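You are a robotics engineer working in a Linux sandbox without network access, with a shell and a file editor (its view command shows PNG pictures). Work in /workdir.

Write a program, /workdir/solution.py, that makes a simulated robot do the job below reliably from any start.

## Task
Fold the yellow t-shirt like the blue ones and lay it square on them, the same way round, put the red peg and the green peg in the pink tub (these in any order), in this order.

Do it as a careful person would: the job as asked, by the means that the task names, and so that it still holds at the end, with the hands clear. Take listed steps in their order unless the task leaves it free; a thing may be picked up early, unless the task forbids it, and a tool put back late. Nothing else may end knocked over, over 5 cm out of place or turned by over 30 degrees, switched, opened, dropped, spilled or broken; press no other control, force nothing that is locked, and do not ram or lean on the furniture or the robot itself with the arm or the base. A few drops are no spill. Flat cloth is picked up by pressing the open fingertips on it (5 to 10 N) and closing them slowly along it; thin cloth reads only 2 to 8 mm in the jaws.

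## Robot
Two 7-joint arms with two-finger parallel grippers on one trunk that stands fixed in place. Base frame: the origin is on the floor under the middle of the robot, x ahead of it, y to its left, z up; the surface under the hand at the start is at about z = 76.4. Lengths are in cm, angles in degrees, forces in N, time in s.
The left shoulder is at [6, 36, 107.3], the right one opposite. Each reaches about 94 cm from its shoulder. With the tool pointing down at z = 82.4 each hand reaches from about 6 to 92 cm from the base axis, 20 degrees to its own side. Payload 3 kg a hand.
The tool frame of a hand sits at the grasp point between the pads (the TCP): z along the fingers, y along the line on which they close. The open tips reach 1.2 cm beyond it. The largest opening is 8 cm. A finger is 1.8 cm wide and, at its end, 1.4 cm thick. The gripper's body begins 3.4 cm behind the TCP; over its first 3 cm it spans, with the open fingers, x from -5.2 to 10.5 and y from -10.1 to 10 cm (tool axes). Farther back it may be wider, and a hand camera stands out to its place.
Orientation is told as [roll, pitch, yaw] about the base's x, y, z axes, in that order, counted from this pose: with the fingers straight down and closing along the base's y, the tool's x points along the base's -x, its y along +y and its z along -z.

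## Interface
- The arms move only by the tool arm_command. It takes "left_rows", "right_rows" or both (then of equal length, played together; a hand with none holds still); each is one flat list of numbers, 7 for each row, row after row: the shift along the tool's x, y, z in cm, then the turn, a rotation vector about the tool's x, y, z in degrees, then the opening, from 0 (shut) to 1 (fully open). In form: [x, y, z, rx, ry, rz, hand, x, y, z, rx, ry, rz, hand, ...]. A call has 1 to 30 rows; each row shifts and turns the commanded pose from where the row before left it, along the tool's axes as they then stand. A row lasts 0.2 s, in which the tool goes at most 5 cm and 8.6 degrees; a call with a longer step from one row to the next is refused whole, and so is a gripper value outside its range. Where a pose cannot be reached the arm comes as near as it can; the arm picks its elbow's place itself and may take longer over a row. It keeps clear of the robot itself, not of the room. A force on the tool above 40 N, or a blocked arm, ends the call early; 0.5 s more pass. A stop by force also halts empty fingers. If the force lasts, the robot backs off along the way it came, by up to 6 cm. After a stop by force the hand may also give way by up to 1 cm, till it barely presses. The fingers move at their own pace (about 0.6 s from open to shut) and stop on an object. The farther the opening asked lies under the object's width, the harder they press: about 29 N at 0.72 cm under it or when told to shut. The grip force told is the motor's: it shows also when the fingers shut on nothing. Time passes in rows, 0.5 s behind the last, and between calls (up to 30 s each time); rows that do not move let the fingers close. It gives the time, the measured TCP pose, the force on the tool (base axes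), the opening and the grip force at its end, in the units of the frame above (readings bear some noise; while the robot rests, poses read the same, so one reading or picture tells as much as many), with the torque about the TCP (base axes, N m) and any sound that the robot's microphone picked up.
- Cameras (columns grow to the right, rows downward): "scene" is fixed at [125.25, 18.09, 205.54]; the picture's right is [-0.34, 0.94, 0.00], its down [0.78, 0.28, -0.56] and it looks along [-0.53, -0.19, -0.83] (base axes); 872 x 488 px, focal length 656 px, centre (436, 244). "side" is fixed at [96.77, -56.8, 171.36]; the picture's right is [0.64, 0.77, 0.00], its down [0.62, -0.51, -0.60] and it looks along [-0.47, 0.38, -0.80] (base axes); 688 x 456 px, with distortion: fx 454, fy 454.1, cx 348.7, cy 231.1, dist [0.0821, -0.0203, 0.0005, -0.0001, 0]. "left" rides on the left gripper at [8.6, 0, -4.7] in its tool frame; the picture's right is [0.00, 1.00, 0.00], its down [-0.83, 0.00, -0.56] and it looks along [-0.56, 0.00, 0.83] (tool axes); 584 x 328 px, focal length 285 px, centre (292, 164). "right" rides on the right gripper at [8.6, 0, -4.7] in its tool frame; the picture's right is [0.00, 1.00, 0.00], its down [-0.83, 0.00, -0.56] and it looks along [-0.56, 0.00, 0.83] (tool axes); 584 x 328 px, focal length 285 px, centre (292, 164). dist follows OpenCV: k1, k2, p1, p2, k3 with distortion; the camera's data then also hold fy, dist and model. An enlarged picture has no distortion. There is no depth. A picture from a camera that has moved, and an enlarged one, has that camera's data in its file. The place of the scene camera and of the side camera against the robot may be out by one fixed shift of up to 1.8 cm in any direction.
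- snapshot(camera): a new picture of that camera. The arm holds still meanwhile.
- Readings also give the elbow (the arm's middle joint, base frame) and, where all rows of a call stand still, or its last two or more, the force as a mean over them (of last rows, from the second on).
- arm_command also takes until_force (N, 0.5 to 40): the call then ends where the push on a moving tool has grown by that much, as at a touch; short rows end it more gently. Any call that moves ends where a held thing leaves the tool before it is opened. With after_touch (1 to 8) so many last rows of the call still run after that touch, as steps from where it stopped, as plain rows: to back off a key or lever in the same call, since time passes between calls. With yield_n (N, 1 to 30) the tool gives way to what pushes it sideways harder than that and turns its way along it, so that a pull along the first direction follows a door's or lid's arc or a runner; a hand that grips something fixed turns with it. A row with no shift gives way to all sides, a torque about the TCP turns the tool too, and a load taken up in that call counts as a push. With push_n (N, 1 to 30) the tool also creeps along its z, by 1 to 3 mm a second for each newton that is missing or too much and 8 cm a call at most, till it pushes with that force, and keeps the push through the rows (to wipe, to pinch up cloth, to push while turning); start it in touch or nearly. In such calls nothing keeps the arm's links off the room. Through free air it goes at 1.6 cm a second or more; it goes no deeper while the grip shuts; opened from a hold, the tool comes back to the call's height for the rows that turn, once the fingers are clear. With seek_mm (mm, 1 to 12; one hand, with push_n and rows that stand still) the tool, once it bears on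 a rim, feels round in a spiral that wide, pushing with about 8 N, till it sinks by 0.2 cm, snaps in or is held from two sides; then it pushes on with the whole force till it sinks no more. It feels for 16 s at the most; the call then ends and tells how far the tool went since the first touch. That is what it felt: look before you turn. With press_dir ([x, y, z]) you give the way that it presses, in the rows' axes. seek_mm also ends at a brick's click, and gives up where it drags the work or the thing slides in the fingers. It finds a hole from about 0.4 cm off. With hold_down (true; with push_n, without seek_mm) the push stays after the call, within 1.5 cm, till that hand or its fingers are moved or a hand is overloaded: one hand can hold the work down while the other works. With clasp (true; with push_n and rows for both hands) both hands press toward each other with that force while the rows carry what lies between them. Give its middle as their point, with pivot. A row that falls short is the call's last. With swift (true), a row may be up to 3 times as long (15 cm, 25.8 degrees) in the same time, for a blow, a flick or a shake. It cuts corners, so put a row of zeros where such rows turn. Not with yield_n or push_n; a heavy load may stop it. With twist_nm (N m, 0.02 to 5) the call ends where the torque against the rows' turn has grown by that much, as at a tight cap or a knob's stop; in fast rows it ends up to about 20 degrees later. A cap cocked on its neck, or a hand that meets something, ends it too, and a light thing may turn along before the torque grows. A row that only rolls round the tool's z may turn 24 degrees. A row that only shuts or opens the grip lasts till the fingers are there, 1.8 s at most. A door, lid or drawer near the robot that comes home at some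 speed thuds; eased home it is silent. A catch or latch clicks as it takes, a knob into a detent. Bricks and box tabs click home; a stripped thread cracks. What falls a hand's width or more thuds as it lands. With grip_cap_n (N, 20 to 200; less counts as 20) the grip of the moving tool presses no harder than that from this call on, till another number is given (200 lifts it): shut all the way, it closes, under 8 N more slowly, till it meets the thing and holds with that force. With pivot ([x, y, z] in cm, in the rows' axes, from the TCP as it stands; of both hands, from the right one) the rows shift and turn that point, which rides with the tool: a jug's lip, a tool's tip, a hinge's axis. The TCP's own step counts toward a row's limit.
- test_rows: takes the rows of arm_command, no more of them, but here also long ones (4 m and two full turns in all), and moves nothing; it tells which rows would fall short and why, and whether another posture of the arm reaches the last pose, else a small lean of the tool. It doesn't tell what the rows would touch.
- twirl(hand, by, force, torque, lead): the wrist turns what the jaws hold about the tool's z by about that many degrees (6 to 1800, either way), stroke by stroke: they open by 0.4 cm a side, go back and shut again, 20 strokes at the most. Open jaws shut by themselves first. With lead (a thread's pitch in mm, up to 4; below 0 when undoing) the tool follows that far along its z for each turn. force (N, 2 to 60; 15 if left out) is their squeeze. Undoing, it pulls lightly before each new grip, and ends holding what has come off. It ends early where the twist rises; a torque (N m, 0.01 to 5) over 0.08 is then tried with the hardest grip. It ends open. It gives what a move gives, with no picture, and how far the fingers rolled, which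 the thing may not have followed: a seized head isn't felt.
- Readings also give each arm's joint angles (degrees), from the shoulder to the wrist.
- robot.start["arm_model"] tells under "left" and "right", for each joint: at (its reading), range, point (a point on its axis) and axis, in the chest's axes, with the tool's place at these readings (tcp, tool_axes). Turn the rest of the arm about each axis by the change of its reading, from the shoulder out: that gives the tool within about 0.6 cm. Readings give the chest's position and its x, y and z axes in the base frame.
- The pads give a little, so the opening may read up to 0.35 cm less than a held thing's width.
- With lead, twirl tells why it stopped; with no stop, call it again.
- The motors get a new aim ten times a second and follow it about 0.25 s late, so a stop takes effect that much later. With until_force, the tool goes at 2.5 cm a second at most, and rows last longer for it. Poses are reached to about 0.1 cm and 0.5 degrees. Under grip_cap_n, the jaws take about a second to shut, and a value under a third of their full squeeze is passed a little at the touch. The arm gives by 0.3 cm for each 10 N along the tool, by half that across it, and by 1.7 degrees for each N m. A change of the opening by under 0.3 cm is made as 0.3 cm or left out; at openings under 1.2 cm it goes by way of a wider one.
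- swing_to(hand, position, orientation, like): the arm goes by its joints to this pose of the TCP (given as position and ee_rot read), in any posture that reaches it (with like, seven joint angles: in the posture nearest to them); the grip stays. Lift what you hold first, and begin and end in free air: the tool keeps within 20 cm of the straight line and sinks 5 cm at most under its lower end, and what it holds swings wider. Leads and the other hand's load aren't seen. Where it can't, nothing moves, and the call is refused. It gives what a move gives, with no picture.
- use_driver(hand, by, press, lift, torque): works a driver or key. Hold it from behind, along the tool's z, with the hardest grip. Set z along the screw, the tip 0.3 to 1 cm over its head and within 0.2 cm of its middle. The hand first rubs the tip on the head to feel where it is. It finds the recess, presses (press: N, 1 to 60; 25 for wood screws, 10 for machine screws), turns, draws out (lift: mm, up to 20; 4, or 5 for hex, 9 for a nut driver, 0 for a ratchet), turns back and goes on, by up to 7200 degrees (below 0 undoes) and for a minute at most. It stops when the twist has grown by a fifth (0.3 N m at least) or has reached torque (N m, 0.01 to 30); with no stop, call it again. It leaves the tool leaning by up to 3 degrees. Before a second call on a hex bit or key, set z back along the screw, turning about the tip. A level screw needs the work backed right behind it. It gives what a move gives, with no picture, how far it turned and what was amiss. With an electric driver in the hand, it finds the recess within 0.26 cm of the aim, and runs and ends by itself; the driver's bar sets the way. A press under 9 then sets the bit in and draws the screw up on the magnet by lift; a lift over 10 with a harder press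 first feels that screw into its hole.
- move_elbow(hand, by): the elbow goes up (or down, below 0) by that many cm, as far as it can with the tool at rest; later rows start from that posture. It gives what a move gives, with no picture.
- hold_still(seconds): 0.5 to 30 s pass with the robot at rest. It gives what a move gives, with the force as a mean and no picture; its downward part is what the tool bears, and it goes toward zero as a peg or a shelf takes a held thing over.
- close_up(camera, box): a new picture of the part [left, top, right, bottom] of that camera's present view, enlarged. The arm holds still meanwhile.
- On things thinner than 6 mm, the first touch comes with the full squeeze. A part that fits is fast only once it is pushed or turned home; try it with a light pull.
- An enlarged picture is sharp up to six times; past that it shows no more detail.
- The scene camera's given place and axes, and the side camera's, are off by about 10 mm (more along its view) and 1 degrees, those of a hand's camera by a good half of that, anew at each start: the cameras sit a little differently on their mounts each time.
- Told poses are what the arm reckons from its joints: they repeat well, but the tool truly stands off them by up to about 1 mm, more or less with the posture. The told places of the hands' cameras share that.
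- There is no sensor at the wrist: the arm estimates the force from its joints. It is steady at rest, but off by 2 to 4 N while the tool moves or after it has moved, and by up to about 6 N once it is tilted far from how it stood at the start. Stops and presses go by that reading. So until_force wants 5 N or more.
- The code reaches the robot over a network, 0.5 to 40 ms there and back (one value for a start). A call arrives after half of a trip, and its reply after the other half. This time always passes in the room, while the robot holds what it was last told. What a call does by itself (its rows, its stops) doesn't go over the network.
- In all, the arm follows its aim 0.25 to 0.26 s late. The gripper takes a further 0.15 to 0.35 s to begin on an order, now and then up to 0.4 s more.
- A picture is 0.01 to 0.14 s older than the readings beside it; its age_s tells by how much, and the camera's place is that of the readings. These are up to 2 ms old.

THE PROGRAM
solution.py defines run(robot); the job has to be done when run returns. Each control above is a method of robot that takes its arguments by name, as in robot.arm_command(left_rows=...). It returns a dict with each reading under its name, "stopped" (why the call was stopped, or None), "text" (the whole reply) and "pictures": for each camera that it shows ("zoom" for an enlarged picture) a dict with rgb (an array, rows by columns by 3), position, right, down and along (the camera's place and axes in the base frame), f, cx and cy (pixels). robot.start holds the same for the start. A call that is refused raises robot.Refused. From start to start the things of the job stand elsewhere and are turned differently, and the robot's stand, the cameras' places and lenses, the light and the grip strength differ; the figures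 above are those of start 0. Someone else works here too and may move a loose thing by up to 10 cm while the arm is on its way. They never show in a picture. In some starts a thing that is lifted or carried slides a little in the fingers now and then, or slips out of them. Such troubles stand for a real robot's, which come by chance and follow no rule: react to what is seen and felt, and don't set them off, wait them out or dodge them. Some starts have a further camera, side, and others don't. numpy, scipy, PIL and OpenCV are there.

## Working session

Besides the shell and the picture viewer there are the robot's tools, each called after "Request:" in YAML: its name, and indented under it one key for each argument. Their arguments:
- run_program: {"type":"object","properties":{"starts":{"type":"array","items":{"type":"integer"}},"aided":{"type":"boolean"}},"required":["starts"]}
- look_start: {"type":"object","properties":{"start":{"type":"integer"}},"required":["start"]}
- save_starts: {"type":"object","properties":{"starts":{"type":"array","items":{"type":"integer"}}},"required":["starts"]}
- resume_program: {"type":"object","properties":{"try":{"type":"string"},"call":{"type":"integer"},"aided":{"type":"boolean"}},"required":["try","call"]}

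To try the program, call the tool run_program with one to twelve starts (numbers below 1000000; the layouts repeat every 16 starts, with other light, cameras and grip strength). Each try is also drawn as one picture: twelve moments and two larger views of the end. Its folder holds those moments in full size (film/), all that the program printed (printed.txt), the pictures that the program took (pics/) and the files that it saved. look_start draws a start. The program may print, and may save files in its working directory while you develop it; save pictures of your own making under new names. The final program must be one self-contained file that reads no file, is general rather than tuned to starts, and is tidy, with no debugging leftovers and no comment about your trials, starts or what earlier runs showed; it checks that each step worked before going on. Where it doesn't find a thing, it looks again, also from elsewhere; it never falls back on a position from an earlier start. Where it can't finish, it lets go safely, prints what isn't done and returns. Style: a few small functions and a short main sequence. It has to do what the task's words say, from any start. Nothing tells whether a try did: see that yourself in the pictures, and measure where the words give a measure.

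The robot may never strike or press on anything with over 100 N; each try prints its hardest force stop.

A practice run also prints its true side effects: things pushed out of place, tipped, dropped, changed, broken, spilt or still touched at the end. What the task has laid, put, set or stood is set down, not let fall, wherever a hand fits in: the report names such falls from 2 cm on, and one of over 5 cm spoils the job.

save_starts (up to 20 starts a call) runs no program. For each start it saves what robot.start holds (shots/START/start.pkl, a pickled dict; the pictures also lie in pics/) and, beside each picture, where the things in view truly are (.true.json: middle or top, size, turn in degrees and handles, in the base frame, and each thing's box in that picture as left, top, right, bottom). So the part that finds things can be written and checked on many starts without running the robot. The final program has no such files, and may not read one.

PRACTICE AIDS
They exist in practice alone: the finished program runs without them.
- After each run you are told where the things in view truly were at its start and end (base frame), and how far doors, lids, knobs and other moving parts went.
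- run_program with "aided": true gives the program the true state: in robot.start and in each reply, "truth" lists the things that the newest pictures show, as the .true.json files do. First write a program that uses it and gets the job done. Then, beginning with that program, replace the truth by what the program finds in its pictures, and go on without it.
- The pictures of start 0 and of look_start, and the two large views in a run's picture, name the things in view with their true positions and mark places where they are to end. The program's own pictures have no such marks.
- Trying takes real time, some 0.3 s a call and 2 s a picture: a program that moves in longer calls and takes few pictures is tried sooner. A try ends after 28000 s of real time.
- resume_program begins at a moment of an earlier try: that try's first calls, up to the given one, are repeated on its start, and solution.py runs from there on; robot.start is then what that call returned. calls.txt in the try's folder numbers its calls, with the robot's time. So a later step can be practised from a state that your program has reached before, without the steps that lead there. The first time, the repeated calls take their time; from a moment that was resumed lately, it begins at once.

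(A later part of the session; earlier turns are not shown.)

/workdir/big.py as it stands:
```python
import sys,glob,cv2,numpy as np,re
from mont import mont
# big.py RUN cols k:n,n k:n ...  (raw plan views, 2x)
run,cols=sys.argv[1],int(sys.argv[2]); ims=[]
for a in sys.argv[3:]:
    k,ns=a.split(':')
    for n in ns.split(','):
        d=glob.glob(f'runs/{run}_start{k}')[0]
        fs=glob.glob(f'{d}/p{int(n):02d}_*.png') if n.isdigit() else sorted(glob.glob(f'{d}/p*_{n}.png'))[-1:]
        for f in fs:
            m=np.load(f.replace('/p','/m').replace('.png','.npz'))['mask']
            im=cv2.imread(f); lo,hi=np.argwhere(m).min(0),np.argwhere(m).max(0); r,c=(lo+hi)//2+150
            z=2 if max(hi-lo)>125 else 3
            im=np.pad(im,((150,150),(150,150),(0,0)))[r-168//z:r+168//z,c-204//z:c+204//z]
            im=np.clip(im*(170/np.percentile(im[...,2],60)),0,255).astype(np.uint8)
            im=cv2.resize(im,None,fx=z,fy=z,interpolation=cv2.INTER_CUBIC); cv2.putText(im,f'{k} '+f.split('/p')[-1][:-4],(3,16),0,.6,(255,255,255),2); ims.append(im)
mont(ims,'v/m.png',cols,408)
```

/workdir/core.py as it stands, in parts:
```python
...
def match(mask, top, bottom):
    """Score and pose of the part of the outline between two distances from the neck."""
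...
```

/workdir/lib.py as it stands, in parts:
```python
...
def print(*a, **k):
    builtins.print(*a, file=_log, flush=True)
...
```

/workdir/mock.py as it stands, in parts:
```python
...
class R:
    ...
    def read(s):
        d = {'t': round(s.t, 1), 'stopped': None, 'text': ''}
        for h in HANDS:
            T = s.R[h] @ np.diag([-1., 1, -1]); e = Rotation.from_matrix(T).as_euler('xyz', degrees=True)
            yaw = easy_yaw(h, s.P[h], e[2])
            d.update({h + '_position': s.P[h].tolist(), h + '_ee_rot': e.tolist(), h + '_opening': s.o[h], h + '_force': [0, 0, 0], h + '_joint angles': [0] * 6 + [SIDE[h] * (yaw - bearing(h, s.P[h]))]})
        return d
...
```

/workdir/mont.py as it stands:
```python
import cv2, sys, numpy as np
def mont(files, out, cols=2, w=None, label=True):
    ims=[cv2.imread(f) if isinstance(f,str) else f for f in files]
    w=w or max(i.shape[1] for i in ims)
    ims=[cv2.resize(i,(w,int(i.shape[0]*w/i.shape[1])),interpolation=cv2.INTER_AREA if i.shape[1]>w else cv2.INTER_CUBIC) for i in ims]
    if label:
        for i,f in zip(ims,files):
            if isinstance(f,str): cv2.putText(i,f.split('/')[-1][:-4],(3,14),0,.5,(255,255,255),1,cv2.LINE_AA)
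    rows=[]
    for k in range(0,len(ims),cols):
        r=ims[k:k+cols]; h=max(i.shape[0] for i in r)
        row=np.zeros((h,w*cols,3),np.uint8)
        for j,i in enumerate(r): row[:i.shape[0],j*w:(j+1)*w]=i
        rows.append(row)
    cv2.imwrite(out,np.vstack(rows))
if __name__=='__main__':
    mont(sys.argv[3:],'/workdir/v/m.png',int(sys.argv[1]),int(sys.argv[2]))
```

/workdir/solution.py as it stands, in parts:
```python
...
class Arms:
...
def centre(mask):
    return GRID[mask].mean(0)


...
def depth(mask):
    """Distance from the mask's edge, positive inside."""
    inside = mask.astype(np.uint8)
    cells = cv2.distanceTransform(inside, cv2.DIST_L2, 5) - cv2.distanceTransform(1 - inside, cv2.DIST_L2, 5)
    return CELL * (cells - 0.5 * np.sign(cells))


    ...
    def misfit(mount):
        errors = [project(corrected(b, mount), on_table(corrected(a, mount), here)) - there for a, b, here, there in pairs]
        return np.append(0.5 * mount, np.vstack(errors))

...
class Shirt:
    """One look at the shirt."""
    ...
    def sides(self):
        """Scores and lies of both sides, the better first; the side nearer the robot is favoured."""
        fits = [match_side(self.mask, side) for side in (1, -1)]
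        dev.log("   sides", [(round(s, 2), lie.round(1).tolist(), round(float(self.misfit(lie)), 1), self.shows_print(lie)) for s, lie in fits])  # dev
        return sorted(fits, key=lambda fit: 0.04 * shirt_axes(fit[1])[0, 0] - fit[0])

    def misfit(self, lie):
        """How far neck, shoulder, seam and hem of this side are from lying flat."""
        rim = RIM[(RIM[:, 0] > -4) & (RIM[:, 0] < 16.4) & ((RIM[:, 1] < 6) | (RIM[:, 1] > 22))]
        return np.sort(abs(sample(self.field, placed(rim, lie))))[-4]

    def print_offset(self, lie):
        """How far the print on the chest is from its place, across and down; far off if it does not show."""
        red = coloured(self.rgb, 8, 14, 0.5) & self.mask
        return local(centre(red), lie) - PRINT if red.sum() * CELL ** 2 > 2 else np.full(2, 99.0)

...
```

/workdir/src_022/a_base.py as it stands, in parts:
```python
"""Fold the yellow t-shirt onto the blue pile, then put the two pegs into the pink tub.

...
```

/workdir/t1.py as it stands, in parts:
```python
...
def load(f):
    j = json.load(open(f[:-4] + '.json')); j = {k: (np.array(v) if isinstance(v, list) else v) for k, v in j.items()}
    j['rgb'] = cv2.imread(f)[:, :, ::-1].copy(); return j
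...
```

View /workdir/v/m.png

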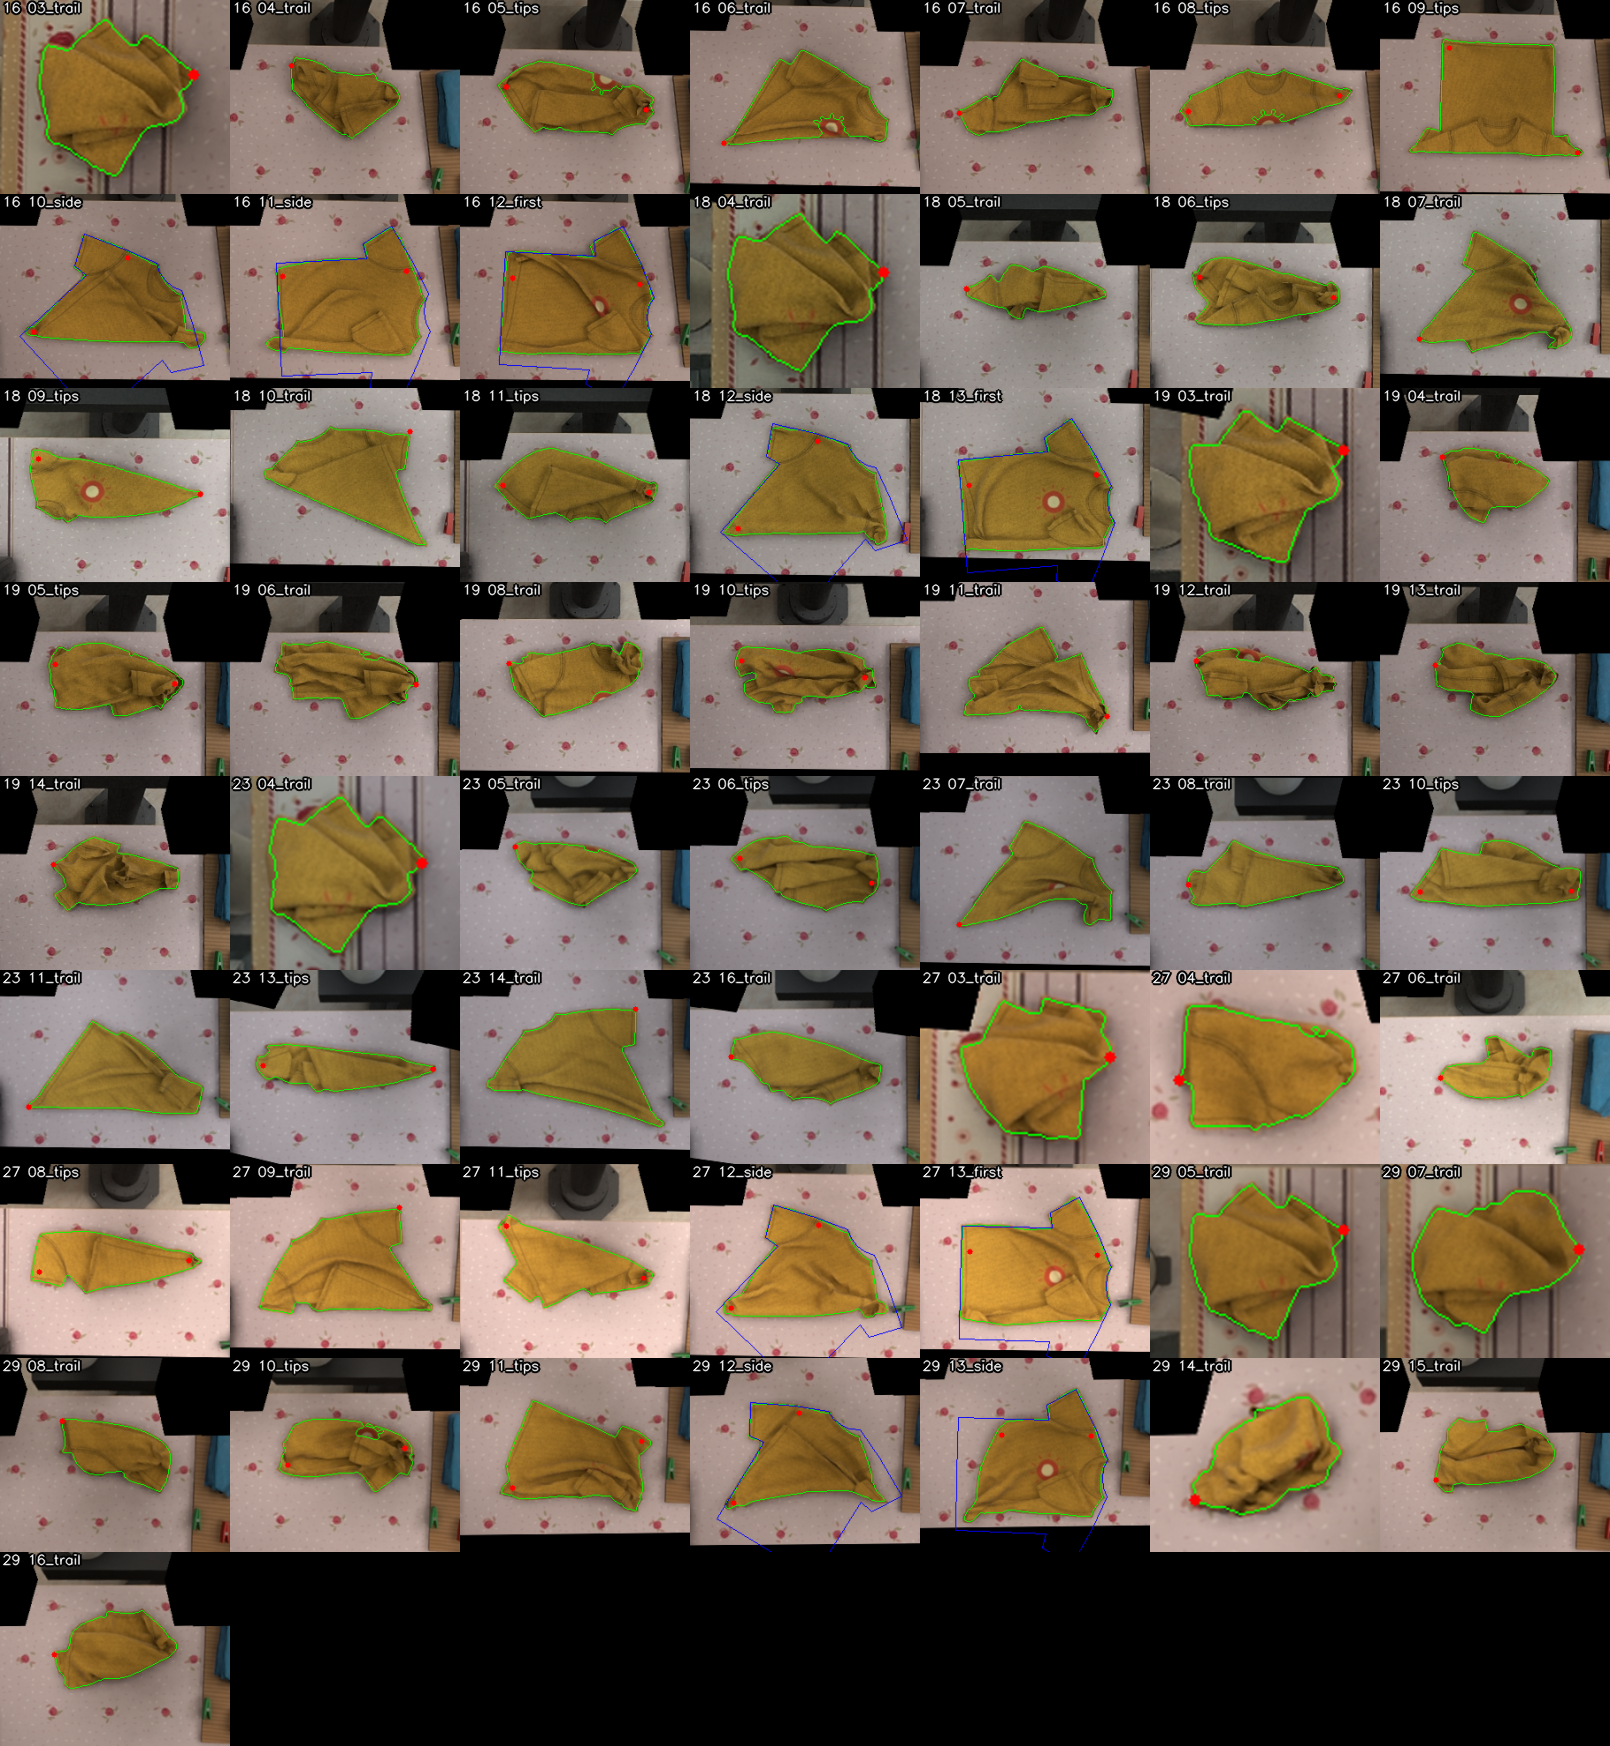

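```bash
cd /workdir && sed -n '/d05_tips/,/d06_trail/p' runs/022_start19/log.txt | cut -c1-330; echo; grep -h "sides\|\[d[0-9]*_\(trail\|tips\|side\)\|no plan" runs/022_start23/log.txt | cut -c1-170 | uniq | head -70; python3 big.py 022 4 19:5,6,8,10,11,12,13,14
```

```text
   [d05_tips]
   plan (0, 0) [('l', [47.0, 10.0, 78.0, -99.0, 0.0, 0.0], [71.0, 7.0, 79.0, -90.0, 0.0, 0.0]), ('r', [41.0, -24.0, 78.0, 81.0, 0.0, 0.0], [71.0, -27.0, 79.0, 90.0, 0.0, 0.0])]
#42 t=99.8 real 631 l18: [46.8  9.3 79.1] [  0.  -0. -99.] F[ 1.3 -2.   1.1] o3.34 r18: [ 41.3 -24.2  79. ] [-0. -0. 80.] F[ 0.7 -0.7  0.6] o3.42  
#43 t=109.5 real 765 l17: [46.8  9.3 78.1] [  0.  -0. -99.] F[ 1.3 -0.5  8.4] o0.53 r17: [ 41.3 -24.1  78.1] [-0.  0. 80.] F[1.9 0.6 8. ] o0.46 {'push_n': 8} 
#44 t=110.8 real 806 l30: [45.8  9.2 85.1] [  -1.    1. -100.] F[-1.3 -5.1 -0.7] o0.46 r30: [ 40.1 -24.6  84.8] [ 1.  1. 81.] F[-1.5 -0.1  0.2] o0.42  stopped in row 4 (left hand): the force on the tool passed its limit at 40 N (the readings are from after the stop); the commanded pose is now the measured one stopped in row 4 (l
TROUBLE stopped in row 4 (left hand): the force on the tool passed its limit at 40 N (the readings are from after the stop); the commanded pose is now the measured one
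#45 t=112.2 real 825 l2: [46.1  9.7 79.3] [  -0.    0. -100.] F[ 1.1 -1.3  1.3] o0.34 r2: [ 40.2 -24.6  79.2] [ 1.  1. 81.] F[0.4 0.8 1.6] o0.42  
#46 t=117.7 real 880 l1: [46.1  9.7 79.3] [  -0.    0. -100.] F[ 1.1 -1.2  0.8] o3.23 r1: [ 40.2 -24.6  79.2] [ 1.  1. 81.] F[0.6 0.7 1.4] o3.23  
#47 t=118.9 real 893 l3: [46.2  9.7 86.3] [  -0.    0. -100.] F[0.8 0.8 0.2] o3.23 r3: [ 40.4 -24.5  86.1] [ 1.  1. 81.] F[ 0.4  0.1 -0.9] o3.23  
#48 t=122.6 real 898 l16: [ 36.   50.  112.4] [ -0.   0. -70.] F[ 1.8 -1.   0.9] o8.02 r16: [ 51.7 -10.3 126.1] [  -0.   29. -180.] F[ 1.6  0.4 -0.2] o8.02  
#49 snapshot {'camera': 'right'} [[42.1, -28.1, 76.6], [49.0, -23.3, 77.1], [49.6, -1.2, 78.0], [55.6, -5.2, 76.5]] [50.2, 8.4, 76.6] 0.39 81.5
   sides [(0.54, [37.7, 0.4, 153.3, 1.0], 23.1, np.False_), (0.51, [34.0, -12.7, 179.4, -1.0], 21.8, np.False_)]
   [d06_trail]

   [d04_trail]
   sides [(0.47, [33.2, -24.8, 153.7, 1.0], 24.7, np.False_), (0.47, [29.6, -47.9, 188.7, -1.0], 24.6, np.False_)]
   [d05_trail]
   sides [(0.49, [54.4, -18.0, 74.2, 1.0], 6.9, np.False_), (0.51, [50.8, -35.5, 348.9, -1.0], 23.3, np.False_)]
   [d06_tips]
   sides [(0.68, [49.3, -19.4, 124.8, 1.0], 9.7, np.True_), (0.54, [38.3, -30.4, 146.6, -1.0], 20.2, np.True_)]
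   [d07_trail]
   sides [(0.44, [33.4, -63.8, 281.4, 1.0], 9.9, np.False_), (0.48, [44.8, -33.9, 22.2, -1.0], 21.6, np.False_)]
   [d08_trail]
   sides [(0.46, [31.4, -56.5, 270.7, 1.0], 6.3, np.False_), (0.52, [43.3, -58.1, 256.6, -1.0], 6.8, np.False_)]
   [d09_tips]
   no plan [0, 4] [["('l', 2, 18, 53, -0.4, [40.0, -16.0])", "('l', 2, 18, 56, 0.4, [40.0, -16.0])", "('l', 1, 18, 50, -1.3, [39.0, -15.0])"]]
   no plan [0, 0] [["('l', 2, 18, 53, -0.4, [40.0, -16.0])", "('l', 2, 18, 56, 0.4, [40.0, -16.0])", "('l', 1, 18, 50, -1.3, [39.0, -15.0])"], ["('r', 10, 90, 59, -14.6, 
   no plan [0, 0] [["('l', 2, 18, 53, -0.4, [40.0, -16.0])", "('l', 2, 18, 56, 0.4, [40.0, -16.0])", "('l', 1, 18, 50, -1.3, [39.0, -15.0])"], ["('r', 10, 92, 60, -14.6, 
   no plan [0, 4] [["('l', 2, 18, 53, -0.4, [40.0, -16.0])", "('l', 2, 18, 56, 0.4, [40.0, -16.0])", "('l', 1, 18, 50, -1.3, [39.0, -15.0])"]]
   no plan [0, 0] [["('l', 2, 18, 53, -0.4, [40.0, -16.0])", "('l', 2, 18, 56, 0.4, [40.0, -16.0])", "('l', 1, 18, 50, -1.3, [39.0, -15.0])"], ["('r', 10, 91, 56, -14.6, 
   no plan [0, 0] [["('l', 2, 18, 53, -0.4, [40.0, -16.0])", "('l', 2, 18, 56, 0.4, [40.0, -16.0])", "('l', 1, 18, 50, -1.3, [39.0, -15.0])"], ["('r', 10, 93, 57, -14.6, 
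   no plan [0, 4] [["('l', 2, 18, 53, -0.4, [40.0, -16.0])", "('l', 2, 18, 56, 0.4, [40.0, -16.0])", "('l', 1, 18, 50, -1.3, [39.0, -15.0])"]]
   [d10_tips]
   sides [(0.61, [52.1, -26.1, 127.7, 1.0], 14.3, np.False_), (0.59, [55.9, -61.0, 246.9, -1.0], 7.0, np.False_)]
   [d11_trail]
   sides [(0.4, [35.8, -37.3, 148.6, 1.0], 29.3, np.False_), (0.43, [45.0, -39.2, 10.7, -1.0], 22.5, np.False_)]
   [d13_tips]
   no plan [2, 0] [["('r', 10, 84, 58, -14.6, [65.0, -66.0])", "('r', 10, 84, 56, -14.0, [65.0, -66.0])", "('r', 10, 84, 60, -16.5, [65.0, -66.0])"]]
   sides [(0.58, [33.5, -54.8, 238.4, 1.0], 7.9, np.False_), (0.87, [39.6, -49.1, 208.3, -1.0], 11.4, np.False_)]
   [d14_trail]
   sides [(0.49, [30.8, -33.1, 156.1, 1.0], 23.5, np.False_), (0.51, [48.7, -38.4, 351.9, -1.0], 21.7, np.False_)]
   [d16_trail]
```

View /workdir/v/m.png

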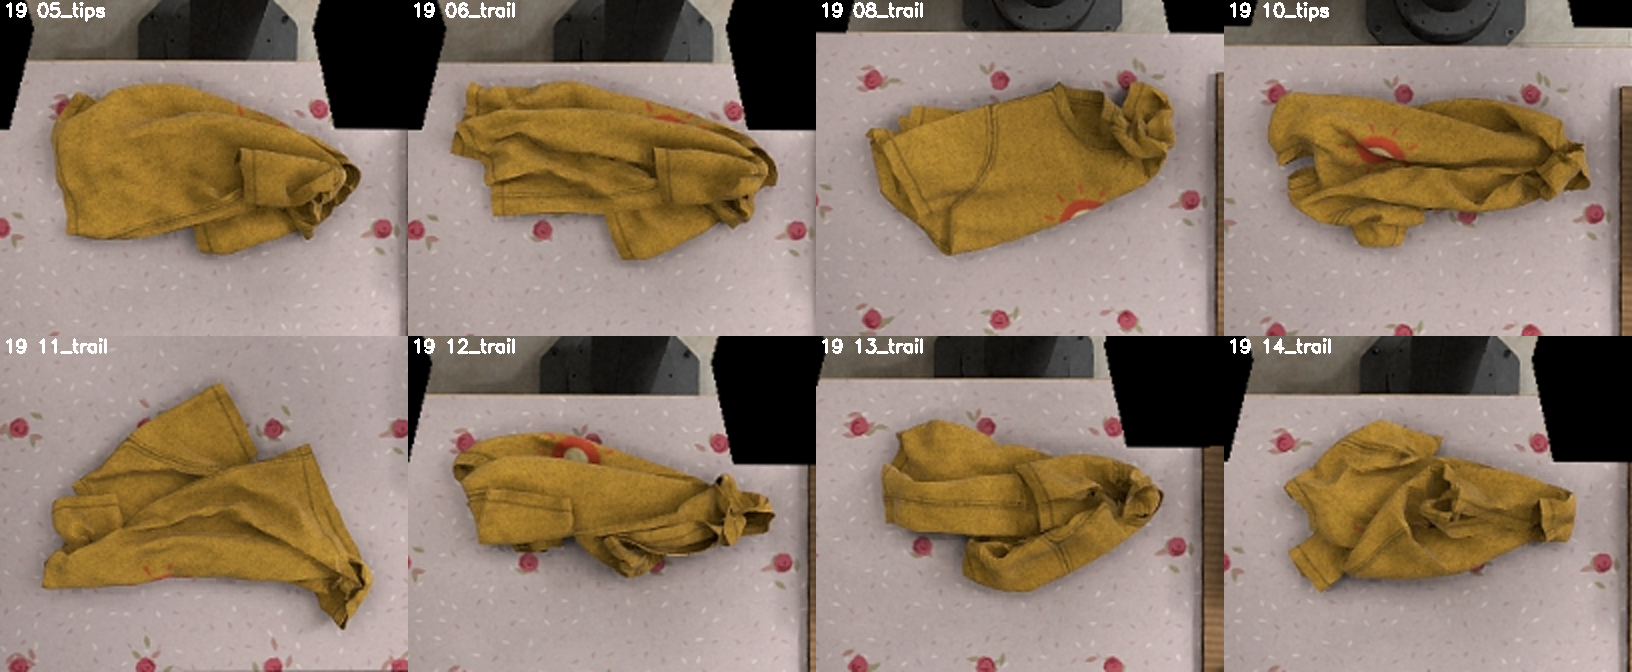

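```bash
cd /workdir && python3 - <<'E'
import glob,re,numpy as np
for d in sorted(glob.glob('runs/022_*')):
    L=open(d+'/log.txt').read().split('\n'); out=[]; last=None
    for i,l in enumerate(L):
        m=re.match(r'\s+\[d(\d+)_(\w+)\]',l)
        if m: last=m[2]
        if 'push_n' in l and last!='trail':
            for x in L[i+1:i+2]:
                v=[np.array(a.split(),float) for a in re.findall(r'\[([-\d. ]+)\]',x)]
                v0=[np.array(a.split(),float) for a in re.findall(r'\[([-\d. ]+)\]',l)]
                if len(v)>=6 and len(v0)>=6:
                    u=v[0]-v[3]; s=np.linalg.norm(u); u/=s
                    out.append(f"{last}:{np.linalg.norm(v0[0]-v0[3]):.0f}{s-np.linalg.norm(v0[0]-v0[3]):+.1f} T{(v[5]-v[2])@u/2:.1f}")
    print(d[-2:],' | '.join(out))
E
python3 - <<'E'
import glob,re
for d in sorted(glob.glob('/workdir/runs/022_*')):
    out=[]; s=None
    for l in open(d+'/log.txt'):
        if l.startswith('   sides'):
            v=eval(l[9:].replace('np.False_','False').replace('np.True_','True')); s=f"{v[0][0]}/{v[0][2]}"
        m=re.match(r'\s+\[d(\d+)_(trail|tips|side|first)\]',l)
        if m and s: out.append(f"{m[1]}{m[2]}:{s}"); s=None
    print(d[-2:],' '.join(out))
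E
sed -n '/d07_side/,/d08_first/p' /workdir/runs/022_start31/log.txt | cut -c1-200
```

```text
16 tips:40+0.0 T-1.2 | tips:43+1.4 T0.3 | tips:47+1.6 T0.0 | side:34+2.5 T1.5 | side:35+2.7 T1.5 | first:36+2.1 T0.6 | strip:15+0.0 T-0.7
17 tips:39+1.1 T-0.2 | side:33+2.5 T0.1 | side:34+2.6 T1.4 | first:36+0.0 T-0.3 | strip:12+0.8 T1.1
18 tips:38+1.6 T1.4 | tips:47+1.4 T1.8 | tips:41-0.0 T0.8 | side:33+2.2 T2.3 | first:36+2.7 T3.6 | strip:13+0.4 T1.2
19 tips:34+0.4 T2.5 | tips:35+1.3 T0.9
20 tips:40-0.0 T0.4 | side:35+2.3 T3.6 | side:36-0.0 T0.2 | first:36+2.5 T3.6 | strip:13+0.5 T1.4
21 tips:39+1.4 T0.2 | side:35+2.7 T1.2 | side:36+2.5 T2.3 | first:36+2.6 T2.5 | strip:15+0.8 T-0.7
23 tips:38+1.7 T0.7 | tips:43+1.7 T0.0 | tips:48+1.6 T0.0
24 tips:39+1.4 T0.1 | side:34+2.5 T-0.2 | side:36+2.4 T1.0 | first:36+2.6 T1.3 | strip:14+0.7 T-0.8
27 tips:42+0.0 T0.4 | tips:42+1.5 T0.7 | side:34+0.0 T-0.8 | first:36+2.6 T3.7 | strip:14+0.9 T0.0
28 tips:42+1.5 T-0.9 | side:36+2.8 T1.0 | side:36+2.4 T0.7 | first:36+2.2 T0.7 | strip:14+1.1 T-1.0 | tips:34+1.8 T-1.5
29 tips:33+1.7 T0.9 | tips:39+1.8 T0.3 | side:31+2.6 T0.9 | side:25+6.8 T0.5
31 tips:35+1.7 T0.3 | side:34+2.8 T1.2 | side:37+2.2 T2.3 | first:36+2.5 T2.6 | strip:12-0.0 T0.0
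16 04trail:0.47/23.1 05tips:0.53/24.9 06trail:0.6/11.7 07trail:0.44/9.8 08tips:0.51/27.2 09tips:0.69/8.7 10side:0.85/11.0 11side:0.86/1.6 12first:0.9/0.5
17 06trail:0.41/27.3 08tips:0.46/26.2 09side:0.74/8.8 10side:0.85/1.6 11first:0.89/0.4
18 05trail:0.39/25.6 06tips:0.57/22.2 07trail:0.66/9.2 09tips:0.57/6.7 10trail:0.59/19.2 11tips:0.51/6.7 12side:0.85/10.0 13first:0.87/0.5
19 04trail:0.5/21.2 05tips:0.54/7.9 06trail:0.54/23.1 08trail:0.55/7.3 10tips:0.52/7.8 11trail:0.53/18.9 12trail:0.44/10.5 13trail:0.49/24.0 14trail:0.48/21.0
20 05trail:0.4/26.3 06tips:0.44/9.4 07side:0.85/8.2 08side:0.9/0.6 09first:0.88/0.6
21 05trail:0.39/29.1 06tips:0.48/22.4 07side:0.74/11.2 08side:0.88/0.3 09first:0.85/0.9
23 05trail:0.47/24.7 06tips:0.49/6.9 07trail:0.68/9.7 08trail:0.44/9.9 09tips:0.46/6.3 11trail:0.61/14.3 13tips:0.4/29.3 14trail:0.58/7.9 16trail:0.49/23.5
24 04trail:0.42/9.5 05tips:0.49/25.0 06side:0.87/8.7 07side:0.87/1.4 08first:0.87/1.7
27 04trail:0.46/24.2 06trail:0.42/24.4 08tips:0.52/11.1 09trail:0.64/17.1 11tips:0.54/8.4 12side:0.8/9.7 13first:0.89/0.5
28 04trail:0.43/11.3 06tips:0.48/7.4 07side:0.82/9.6 09side:0.89/0.4 12first:0.87/0.6 14trail:0.33/26.2 15trail:0.41/13.3 16tips:0.45/27.4
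29 08trail:0.52/26.1 10tips:0.5/6.3 11tips:0.66/4.7 12side:0.81/13.1 13side:0.85/10.2 14trail:0.31/21.1 15trail:0.54/21.6 16trail:0.55/20.7
31 04trail:0.4/13.1 05tips:0.5/22.7 06side:0.81/6.9 07side:0.9/0.3 08first:0.88/0.6
   [d07_side]
   plan (0, 0) [('l', [57.0, 14.0, 78.0, -93.0, -0.0, -0.0], [79.0, 14.0, 79.0, -90.0, 0.0, 0.0]), ('r', [55.0, -22.0, 78.0, 87.0, 0.0, 0.0], [79.0, -24.0, 79.0, 90.0, 0.0, 0.0])]
#62 t=152.1 real 1138 l17: [57.1 14.3 78.7] [ -0.   0. -93.] F[0.6 0.  0.2] o3.38 r17: [ 55.1 -22.3  79. ] [ 0.  0. 87.] F[ 0.9 -1.   1.4] o3.38  
#63 t=158.4 real 1197 l17: [57.2 14.2 77.8] [ -0.   0. -93.] F[ 1.2 -1.4  7.5] o0.27 r17: [ 55.2 -22.3  78. ] [-0.  0. 87.] F[ 0.8 -0.4  7.7] o0.3 {'push_n': 8} 
#64 t=164.9 real 1283 l30: [63.6 14.4 90.9] [ -0.   0. -90.] F[ 1.1 -2.4 -2.5] o0.27 r30: [ 63.6 -24.4  91. ] [ 0. -0. 90.] F[-0.6  2.3  1.1] o0.3  
#65 t=167.0 real 1319 l7: [79.  13.6 79.1] [  0.  -0. -90.] F[ 0.  -0.5 -1.4] o0.27 r7: [ 79.  -23.6  78.9] [-0.  0. 90.] F[-0.2  0.5 -0.2] o0.3  
#66 snapshot {'camera': 'scene'} [[52.2, -23.6, 76.6], [77.8, -24.4, 76.7], [69.0, 7.6, 77.8], [45.7, 8.9, 76.5]] [70.2, 17.7, 76.6] 0.8 79.3
#67 t=168.1 real 1334 l1: [79.2 13.5 79.1] [  0.  -0. -90.] F[ 0.3  0.1 -2. ] o3.16 r1: [ 79.  -23.6  78.9] [-0.  0. 90.] F[-0.2  0.4 -0.5] o3.21  
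#68 t=169.3 real 1342 l3: [79.1 13.6 86. ] [  0.  -0. -90.] F[ 1.6 -0.6 -2.2] o3.16 r3: [ 79.  -23.6  85.9] [-0.  0. 90.] F[0.  0.1 0.2] o3.21  
#69 t=173.6 real 1346 l15: [ 36.1  49.9 112.5] [ -0.  -0. -70.] F[ 0.8  0.1 -2.7] o7.99 r15: [ 57.5  -5.  126.1] [  0.  29. 180.] F[-3.1 -0.2  1. ] o7.99  
#70 snapshot {'camera': 'right'} [[52.2, -23.6, 76.6], [77.5, -24.6, 77.1], [69.0, 7.5, 77.8], [45.7, 8.9, 76.5]] [70.2, 17.8, 76.6] 0.82 78.6
   sides [(0.88, [70.0, 18.4, 86.9, 1.0], 0.6, np.True_), (0.7, [55.5, 16.9, 106.8, -1.0], 3.0, np.False_)]
   [d08_first]
```

```bash
cd /workdir && ls runs/022_start*/z*; python3 - <<'E'
import glob,cv2,numpy as np,json
from mont import mont
fs=sorted(glob.glob('runs/022_start*/z*'))
ims=[]
for f in fs:
    im=cv2.imread(f); h,w=im.shape[:2]; im=im[h//10:-h//10,w//10:-w//10].copy(); cv2.putText(im,f.split('start')[1][:2]+f[-10:-4],(5,30),0,1,(255,255,255),2); ims.append(im)
mont(ims,'v/m.png',4,400)
for k in (17,18,20,31,27):
    fs=sorted(glob.glob(f'runs/022_start{k}/truth*.json'))
    for f in fs[::-1]:
        t=json.load(open(f)); y=[x for x in t if x['name']=='yellow t-shirt']; b=[x for x in t if 'blue' in x['name']]
        if y: print(k,{a:v for a,v in y[0].items() if a not in('box',)}); break
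    for f in fs:
        t=json.load(open(f)); b=[x for x in t if 'blue' in x['name']]
        if b: print('   ',b); break
E
```

```text
runs/022_start16/z15_pile_scene.png
runs/022_start16/z16_pile_side.png
runs/022_start17/z14_pile_scene.png
runs/022_start17/z15_pile_side.png
runs/022_start18/z16_pile_scene.png
runs/022_start18/z17_pile_side.png
runs/022_start20/z12_pile_scene.png
runs/022_start20/z13_pile_side.png
runs/022_start21/z12_pile_scene.png
runs/022_start21/z13_pile_side.png
runs/022_start24/z11_pile_scene.png
runs/022_start24/z12_pile_side.png
runs/022_start27/z16_pile_scene.png
runs/022_start27/z17_pile_side.png
runs/022_start31/z11_pile_scene.png
runs/022_start31/z12_pile_side.png
17 {'name': 'yellow t-shirt', 'centre': [42.3, 36.9, 83.0], 'corners': [[55.2, 31.5, 82.9], [50.3, 47.9, 82.1], [31.2, 43.2, 83.6], [35.5, 27.2, 82.2]], 'top_z': 85.4, 'own_corners': [[50.9, 42.9, 81.9], [49.4, 36.8, 83.2], [46.8, 38.5, 82.1], [47.3, 32.2, 84.0]], 'lies_open': 0.26, 'neck': [53.1, 38.8, 81.5]}
    [{'name': 'folded blue t-shirt', 'centre': [44.6, 37.5, 80.3], 'size': [18.9, 22.9, 2.1], 'yaw': -77.0, 'tilt': 0, 'foot_top_z': [79.3, 81.4]}, {'name': 'folded blue t-shirt', 'centre': [44.8, 37.3, 78.2], 'size': [18.9, 22.9, 2.1], 'yaw': -80.0, 'tilt': 0, 'foot_top_z': [77.0, 79.4]}]
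18 {'name': 'yellow t-shirt', 'centre': [42.8, 35.9, 82.5], 'corners': [[53.9, 26.6, 82.5], [50.6, 48.1, 77.3], [33.6, 44.2, 83.2], [33.6, 27.0, 83.4]], 'top_z': 85.0, 'own_corners': [[50.6, 48.1, 77.3], [51.4, 31.9, 82.0], [47.4, 36.5, 82.3], [47.6, 32.0, 83.5]], 'lies_open': 0.29, 'neck': [54.0, 36.4, 81.5]}
    [{'name': 'folded blue t-shirt', 'centre': [44.6, 35.5, 80.3], 'size': [18.9, 22.9, 2.1], 'yaw': -89.0, 'tilt': 0, 'foot_top_z': [79.3, 81.4]}, {'name': 'folded blue t-shirt', 'centre': [44.5, 34.7, 78.2], 'size': [18.9, 22.9, 2.1], 'yaw': -91.0, 'tilt': 0, 'foot_top_z': [77.0, 79.4]}]
20 {'name': 'yellow t-shirt', 'centre': [47.3, 40.3, 83.0], 'corners': [[59.3, 33.3, 82.9], [57.8, 49.0, 83.1], [38.5, 49.0, 82.8], [38.1, 31.8, 83.0]], 'top_z': 85.8, 'own_corners': [[57.2, 43.6, 81.9], [55.7, 39.9, 82.8], [49.7, 40.7, 83.0], [52.5, 36.4, 84.6]], 'lies_open': 0.26, 'neck': [58.6, 38.3, 81.5]}
    [{'name': 'folded blue t-shirt', 'centre': [49.6, 40.5, 80.3], 'size': [18.9, 22.9, 2.1], 'yaw': -89.0, 'tilt': 0, 'foot_top_z': [79.3, 81.4]}, {'name': 'folded blue t-shirt', 'centre': [49.5, 39.7, 78.2], 'size': [18.9, 22.9, 2.1], 'yaw': -91.0, 'tilt': 0, 'foot_top_z': [77.0, 79.4]}]
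31 {'name': 'yellow t-shirt', 'centre': [53.2, 35.6, 82.8], 'corners': [[63.8, 28.6, 82.7], [63.1, 45.1, 82.5], [43.5, 43.8, 82.9], [43.5, 27.5, 82.5]], 'top_z': 85.2, 'own_corners': [[63.2, 38.1, 82.5], [61.2, 32.7, 82.8], [56.8, 35.7, 81.8], [57.2, 30.3, 83.9]], 'lies_open': 0.25, 'neck': [64.3, 36.2, 81.6]}
    [{'name': 'folded blue t-shirt', 'centre': [54.6, 35.5, 80.3], 'size': [18.9, 22.9, 2.1], 'yaw': -89.0, 'tilt': 0, 'foot_top_z': [79.3, 81.4]}, {'name': 'folded blue t-shirt', 'centre': [54.5, 34.7, 78.2], 'size': [18.9, 22.9, 2.1], 'yaw': -91.0, 'tilt': 0, 'foot_top_z': [77.0, 79.4]}]
27 {'name': 'yellow t-shirt', 'centre': [52.5, 38.2, 83.2], 'corners': [[63.9, 47.0, 82.4], [44.3, 47.6, 83.9], [43.1, 29.7, 82.3], [63.1, 30.2, 82.2]], 'top_z': 85.9, 'own_corners': [[63.4, 43.5, 81.5], [59.6, 36.1, 83.3], [55.9, 36.5, 84.5], [56.4, 32.7, 84.9]], 'lies_open': 0.28, 'neck': [64.2, 39.0, 81.5]}
    [{'name': 'folded blue t-shirt', 'centre': [54.6, 38.2, 80.3], 'size': [18.9, 22.9, 2.1], 'yaw': -93.0, 'tilt': 0, 'foot_top_z': [79.3, 81.4]}, {'name': 'folded blue t-shirt', 'centre': [54.4, 37.1, 78.2], 'size': [18.9, 22.9, 2.1], 'yaw': -95.0, 'tilt': 0, 'foot_top_z': [77.0, 79.4]}]
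```

View /workdir/v/m.png

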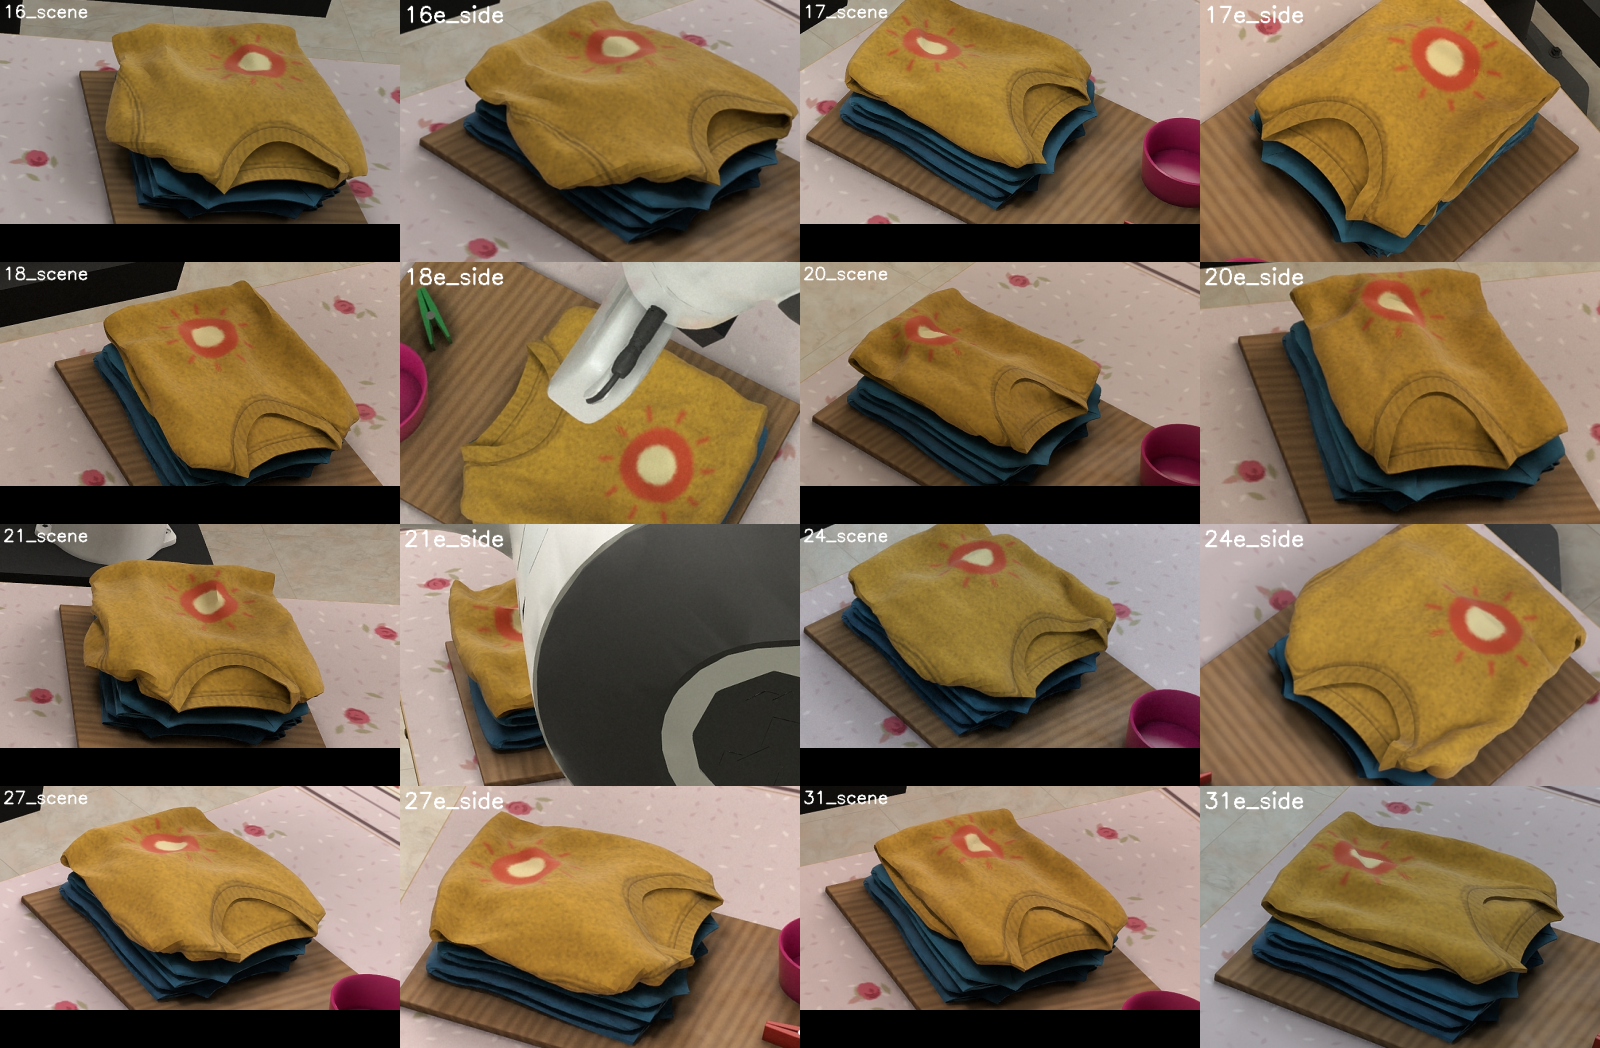

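```bash
cd /workdir && sed -n '/_strip\]/,/TROUBLE/p' runs/022_start28/log.txt | cut -c1-420; cat t1.py | head -30; cat > t3.py <<'E'
import glob,sys,cv2,numpy as np
sys.argv=sys.argv[:1]+['022'] if len(sys.argv)<2 else sys.argv
import solution as S, dev
dev.log=lambda *a,**k:None
def shirt(f):
    s=S.Shirt.__new__(S.Shirt); s.rgb=cv2.imread(f)[...,::-1].copy(); s.mask=np.load(f.replace('/p','/m').replace('.png','.npz'))['mask']; s.field=S.depth(s.mask); s.centre=S.centre(s.mask); return s
if __name__=='__main__':
  for f in sorted(glob.glob(f'runs/{sys.argv[1]}_*/p*_first.png')):
    s=shirt(f); sc,lie=s.sides()[0]
    print(f[14:],round(sc,2),round(s.misfit(lie),2),s.print_offset(lie))
E
python3 t3.py
```

```text
   [d13_strip]
   plan (0, 0) [('l', [60.0, -5.0, 78.0, -30.0, 12.0, -7.0], [50.0, 38.0, 84.0, -90.0, -0.0, -22.0]), ('r', [72.0, -12.0, 78.0, 150.0, -12.0, 7.0], [50.0, 24.0, 84.0, 90.0, 0.0, 22.0])]
#94 t=234.7 real 1653 l18: [60.1 -5.3 78.8] [ -0. -14. -30.] F[2.6 1.4 2.7] o5.47 r18: [ 72.1 -12.6  78.9] [ -0. -14. 150.] F[-0.1 -0.5  0. ] o5.47  
#95 t=244.9 real 1786 l17: [60.4 -5.5 78.2] [  0. -14. -30.] F[0.7 1.9 8.4] o0.85 r17: [ 72.  -12.5  78.2] [ -0. -14. 149.] F[-0.8  0.1  8.4] o0.64 {'push_n': 8} 
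#96 t=247.3 real 1837 l30: [ 61.6   6.  105.4] [  0. -22. -46.] F[0.7 2.5 0.5] o0.83 r30: [ 71.5  -4.8 105.2] [ -2. -21. 137.] F[-0.8 -1.6 -1.2] o0.6   right hand out of reach, approached as far as the arm can: row 9 (row 9: joint 1 at its end (1 is at the shoulder); short by 1.0 cm and 2.0 degrees)
#97 t=248.2 real 1854 l30: [ 62.4   9.6 105.7] [  0. -22. -50.] F[ 1.8 -2.1 -0.1] o0.83 r30: [ 71.3  -4.  105.3] [ -2. -21. 136.] F[-1.9  1.5 -0.3] o0.6   right hand out of reach, approached as far as the arm can: row 1 (row 1: joint 1 at its end (1 is at the shoulder); short by 3.3 cm and 6.0 degrees)
#98 t=248.9 real 1869 l30: [ 62.8  11.2 105.7] [  0. -22. -53.] F[ 1.3 -3.4  1.5] o0.81 r30: [ 71.3  -3.6 105.3] [ -2. -21. 135.] F[-3.7  2.5 -1.5] o0.6   right hand out of reach, approached as far as the arm can: row 1 (row 1: joint 1 at its end (1 is at the shoulder); short by 2.5 cm and 4.0 degrees)
#99 t=249.7 real 1881 l30: [ 62.9  12.3 105.7] [ -0. -22. -54.] F[ 1.5 -4.7  0.5] o0.81 r30: [ 71.2  -3.1 105.4] [ -2. -21. 134.] F[-3.2  3.5 -0.3] o0.6   right hand out of reach, approached as far as the arm can: row 1 (row 1: joint 1 at its end (1 is at the shoulder); short by 2.4 cm and 4.0 degrees)
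#100 t=250.5 real 1891 l30: [ 63.   12.7 105.7] [ -0. -22. -54.] F[ 3.4 -5.7  1.2] o0.81 r30: [ 71.2  -2.9 105.3] [ -3. -21. 133.] F[-3.4  3.7 -0.2] o0.6   right hand out of reach, approached as far as the arm can: row 1 (row 1: joint 1 at its end (1 is at the shoulder); short by 2.2 cm and 4.0 degrees)
#101 t=251.2 real 1901 l30: [ 63.   13.1 105.7] [ -0. -22. -54.] F[ 2.  -5.2  0.7] o0.81 r30: [ 71.1  -2.6 105.4] [ -3. -21. 133.] F[-2.4  3.2 -0.2] o0.6   right hand out of reach, approached as far as the arm can: row 1 (row 1: joint 1 at its end (1 is at the shoulder); short by 2.1 cm and 3.0 degrees)
TROUBLE a pose was out of reach
import sys,os,json,glob; sys.path.insert(0,'/workdir'); os.makedirs('/tmp/t',exist_ok=True); os.chdir('/tmp/t')
from solution import *
from mont import mont
def load(f):
    j = json.load(open(f[:-4] + '.json')); j = {k: (np.array(v) if isinstance(v, list) else v) for k, v in j.items()}
    j['rgb'] = cv2.imread(f)[:, :, ::-1].copy(); return j
if __name__=='__main__':
  ims=[]
  for d,n in [('020_start9',1),('019_start9',1)]+[(f'014_start{k}',4) for k in (0,1,2,3,7,11,12,13)]:
    fs=sorted(glob.glob(f'/workdir/runs/{d}/pics/*_scene.png')); p=load(fs[min(n,len(fs)-1)]); rgb=plan_view(p,.6); m=yellow(rgb)
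    print(d,p['position'].round(),m.sum()/16)
    cv2.drawContours(rgb,cv2.findContours(m.astype(np.uint8),0,1)[0],-1,(0,255,0),1)
    r,c=np.argwhere(m).mean(0).astype(int)+150 if m.any() else (300,550)
    ims.append(np.pad(rgb,((150,150),(150,150),(0,0)))[r-120:r+110,c-140:c+140,::-1].copy())
  mont(ims,'/workdir/v/m.png',5,280)
16/p12_first.png 0.9 0.54 [ 2.3 -1.1]
17/p11_first.png 0.89 0.4 [1.1 0.1]
18/p13_first.png 0.87 0.51 [1.9 0.8]
20/p09_first.png 0.88 0.59 [0.9 0.7]
21/p09_first.png 0.85 0.91 [ 2.9 -0. ]
24/p08_first.png 0.87 1.72 [ 3.1 -1.7]
27/p13_first.png 0.89 0.52 [2.8 0.5]
28/p12_first.png 0.87 0.59 [2.1 0.6]
31/p08_first.png 0.88 0.57 [1.8 0.1]
```

```bash
cd /workdir && ls runs/022_start28 | grep -v "^[dmpt].*[0-9]"; sed -n '90,97p' runs/022_start28/calls.txt | cut -c1-300; cat runs/022_start28/pics/0*_right.json | tail -1 | cut -c1-600; python3 - <<'E'
import pickle
s=pickle.load(open('/workdir/shots/0/start.pkl','rb'))
print(s['arm_model']['right'])
E
grep -l "at its end" runs/0*/log.txt | tr '\n' ' '; grep -h "t=.*at its end" runs/0*/log.txt | grep -o "\(left\|right\) hand out of reach.*" | grep -o "^[a-z]*\|joint [0-9] at its end" | paste - - | sort | uniq -c
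```

```text
calls.txt
film
film.png
log.txt
pics
printed.txt
solution.py
90 225.5 s snapshot
91 229.5 s arm_command
92 229.5 s snapshot
93 229.8 s test_rows
94 234.7 s arm_command
95 244.9 s arm_command
96 247.3 s arm_command
97 248.2 s arm_command
{"position": [37.58, -27.75, 106.59], "right": [0.0005, 1.0, 0.0003], "down": [0.8266, -0.0005, 0.5628], "along": [0.5628, -0.0, -0.8266], "f": 285.4, "cx": 292.0, "cy": 164.0, "age_s": 0.047}{"position": [65.14, -11.42, 136.0], "right": [-0.0071, -1.0, 0.0004], "down": [-0.9957, 0.0071, 0.0921], "along": [-0.0921, 0.0002, -0.9957], "f": 285.4, "cx": 292.0, "cy": 164.0, "age_s": 0.038}{"position": [64.51, -11.26, 108.15], "right": [-0.34, -0.9405, 0.0021], "down": [-0.9382, 0.3392, 0.0687], "along": [-0.0653, 0.0214, -0.9977], "f": 285.4, "cx": 292.0, "cy": 164.0, "age_s": 0.036}{"position": [
{'at': [2.05, -18.13, 0.58, 134.26, 0.16, 64.01, 2.58], 'range': [[-164.0, 164.0], [-99.0, 99.0], [-164.0, 164.0], [6.0, 174.0], [-164.0, 164.0], [-33.0, 179.0], [-209.0, 119.0]], 'point': [[6.0, -36.0, 0.0], [6.0, -36.0, 0.0], [-3.82, -36.35, 30.03], [4.01, -35.99, 32.6], [42.08, -34.29, 23.09], [42.08, -34.29, 23.09], [50.84, -33.91, 12.37]], 'axis': [[0.0, 0.0, 1.0], [-0.0357, 0.9994, 0.0], [-0.3109, -0.0111, 0.9504], [-0.0453, 0.999, -0.0031], [0.8969, 0.0393, -0.4404], [-0.0441, 0.999, -0.0006], [-0.0025, -0.0007, -1.0]], 'slides': [False, False, False, False, False, False, False], 'tcp': [50.82, -33.92, 2.37], 'tool_axes': [[-1.0, 0.001, 0.0025], [0.001, 1.0, -0.0007], [-0.0025, -0.0007, -1.0]]}
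runs/009_start7/log.txt runs/010_start7/log.txt runs/011_start7/log.txt runs/012_start3/log.txt runs/013_start1/log.txt runs/013_start4/log.txt runs/013_start5/log.txt runs/014_start5/log.txt runs/017_start9/log.txt runs/018_start0/log.txt runs/018_start12/log.txt runs/022_start28/log.txt       1 left	joint 7 at its end
      1 left	left
      6 right	joint 1 at its end
      1 right	right
```

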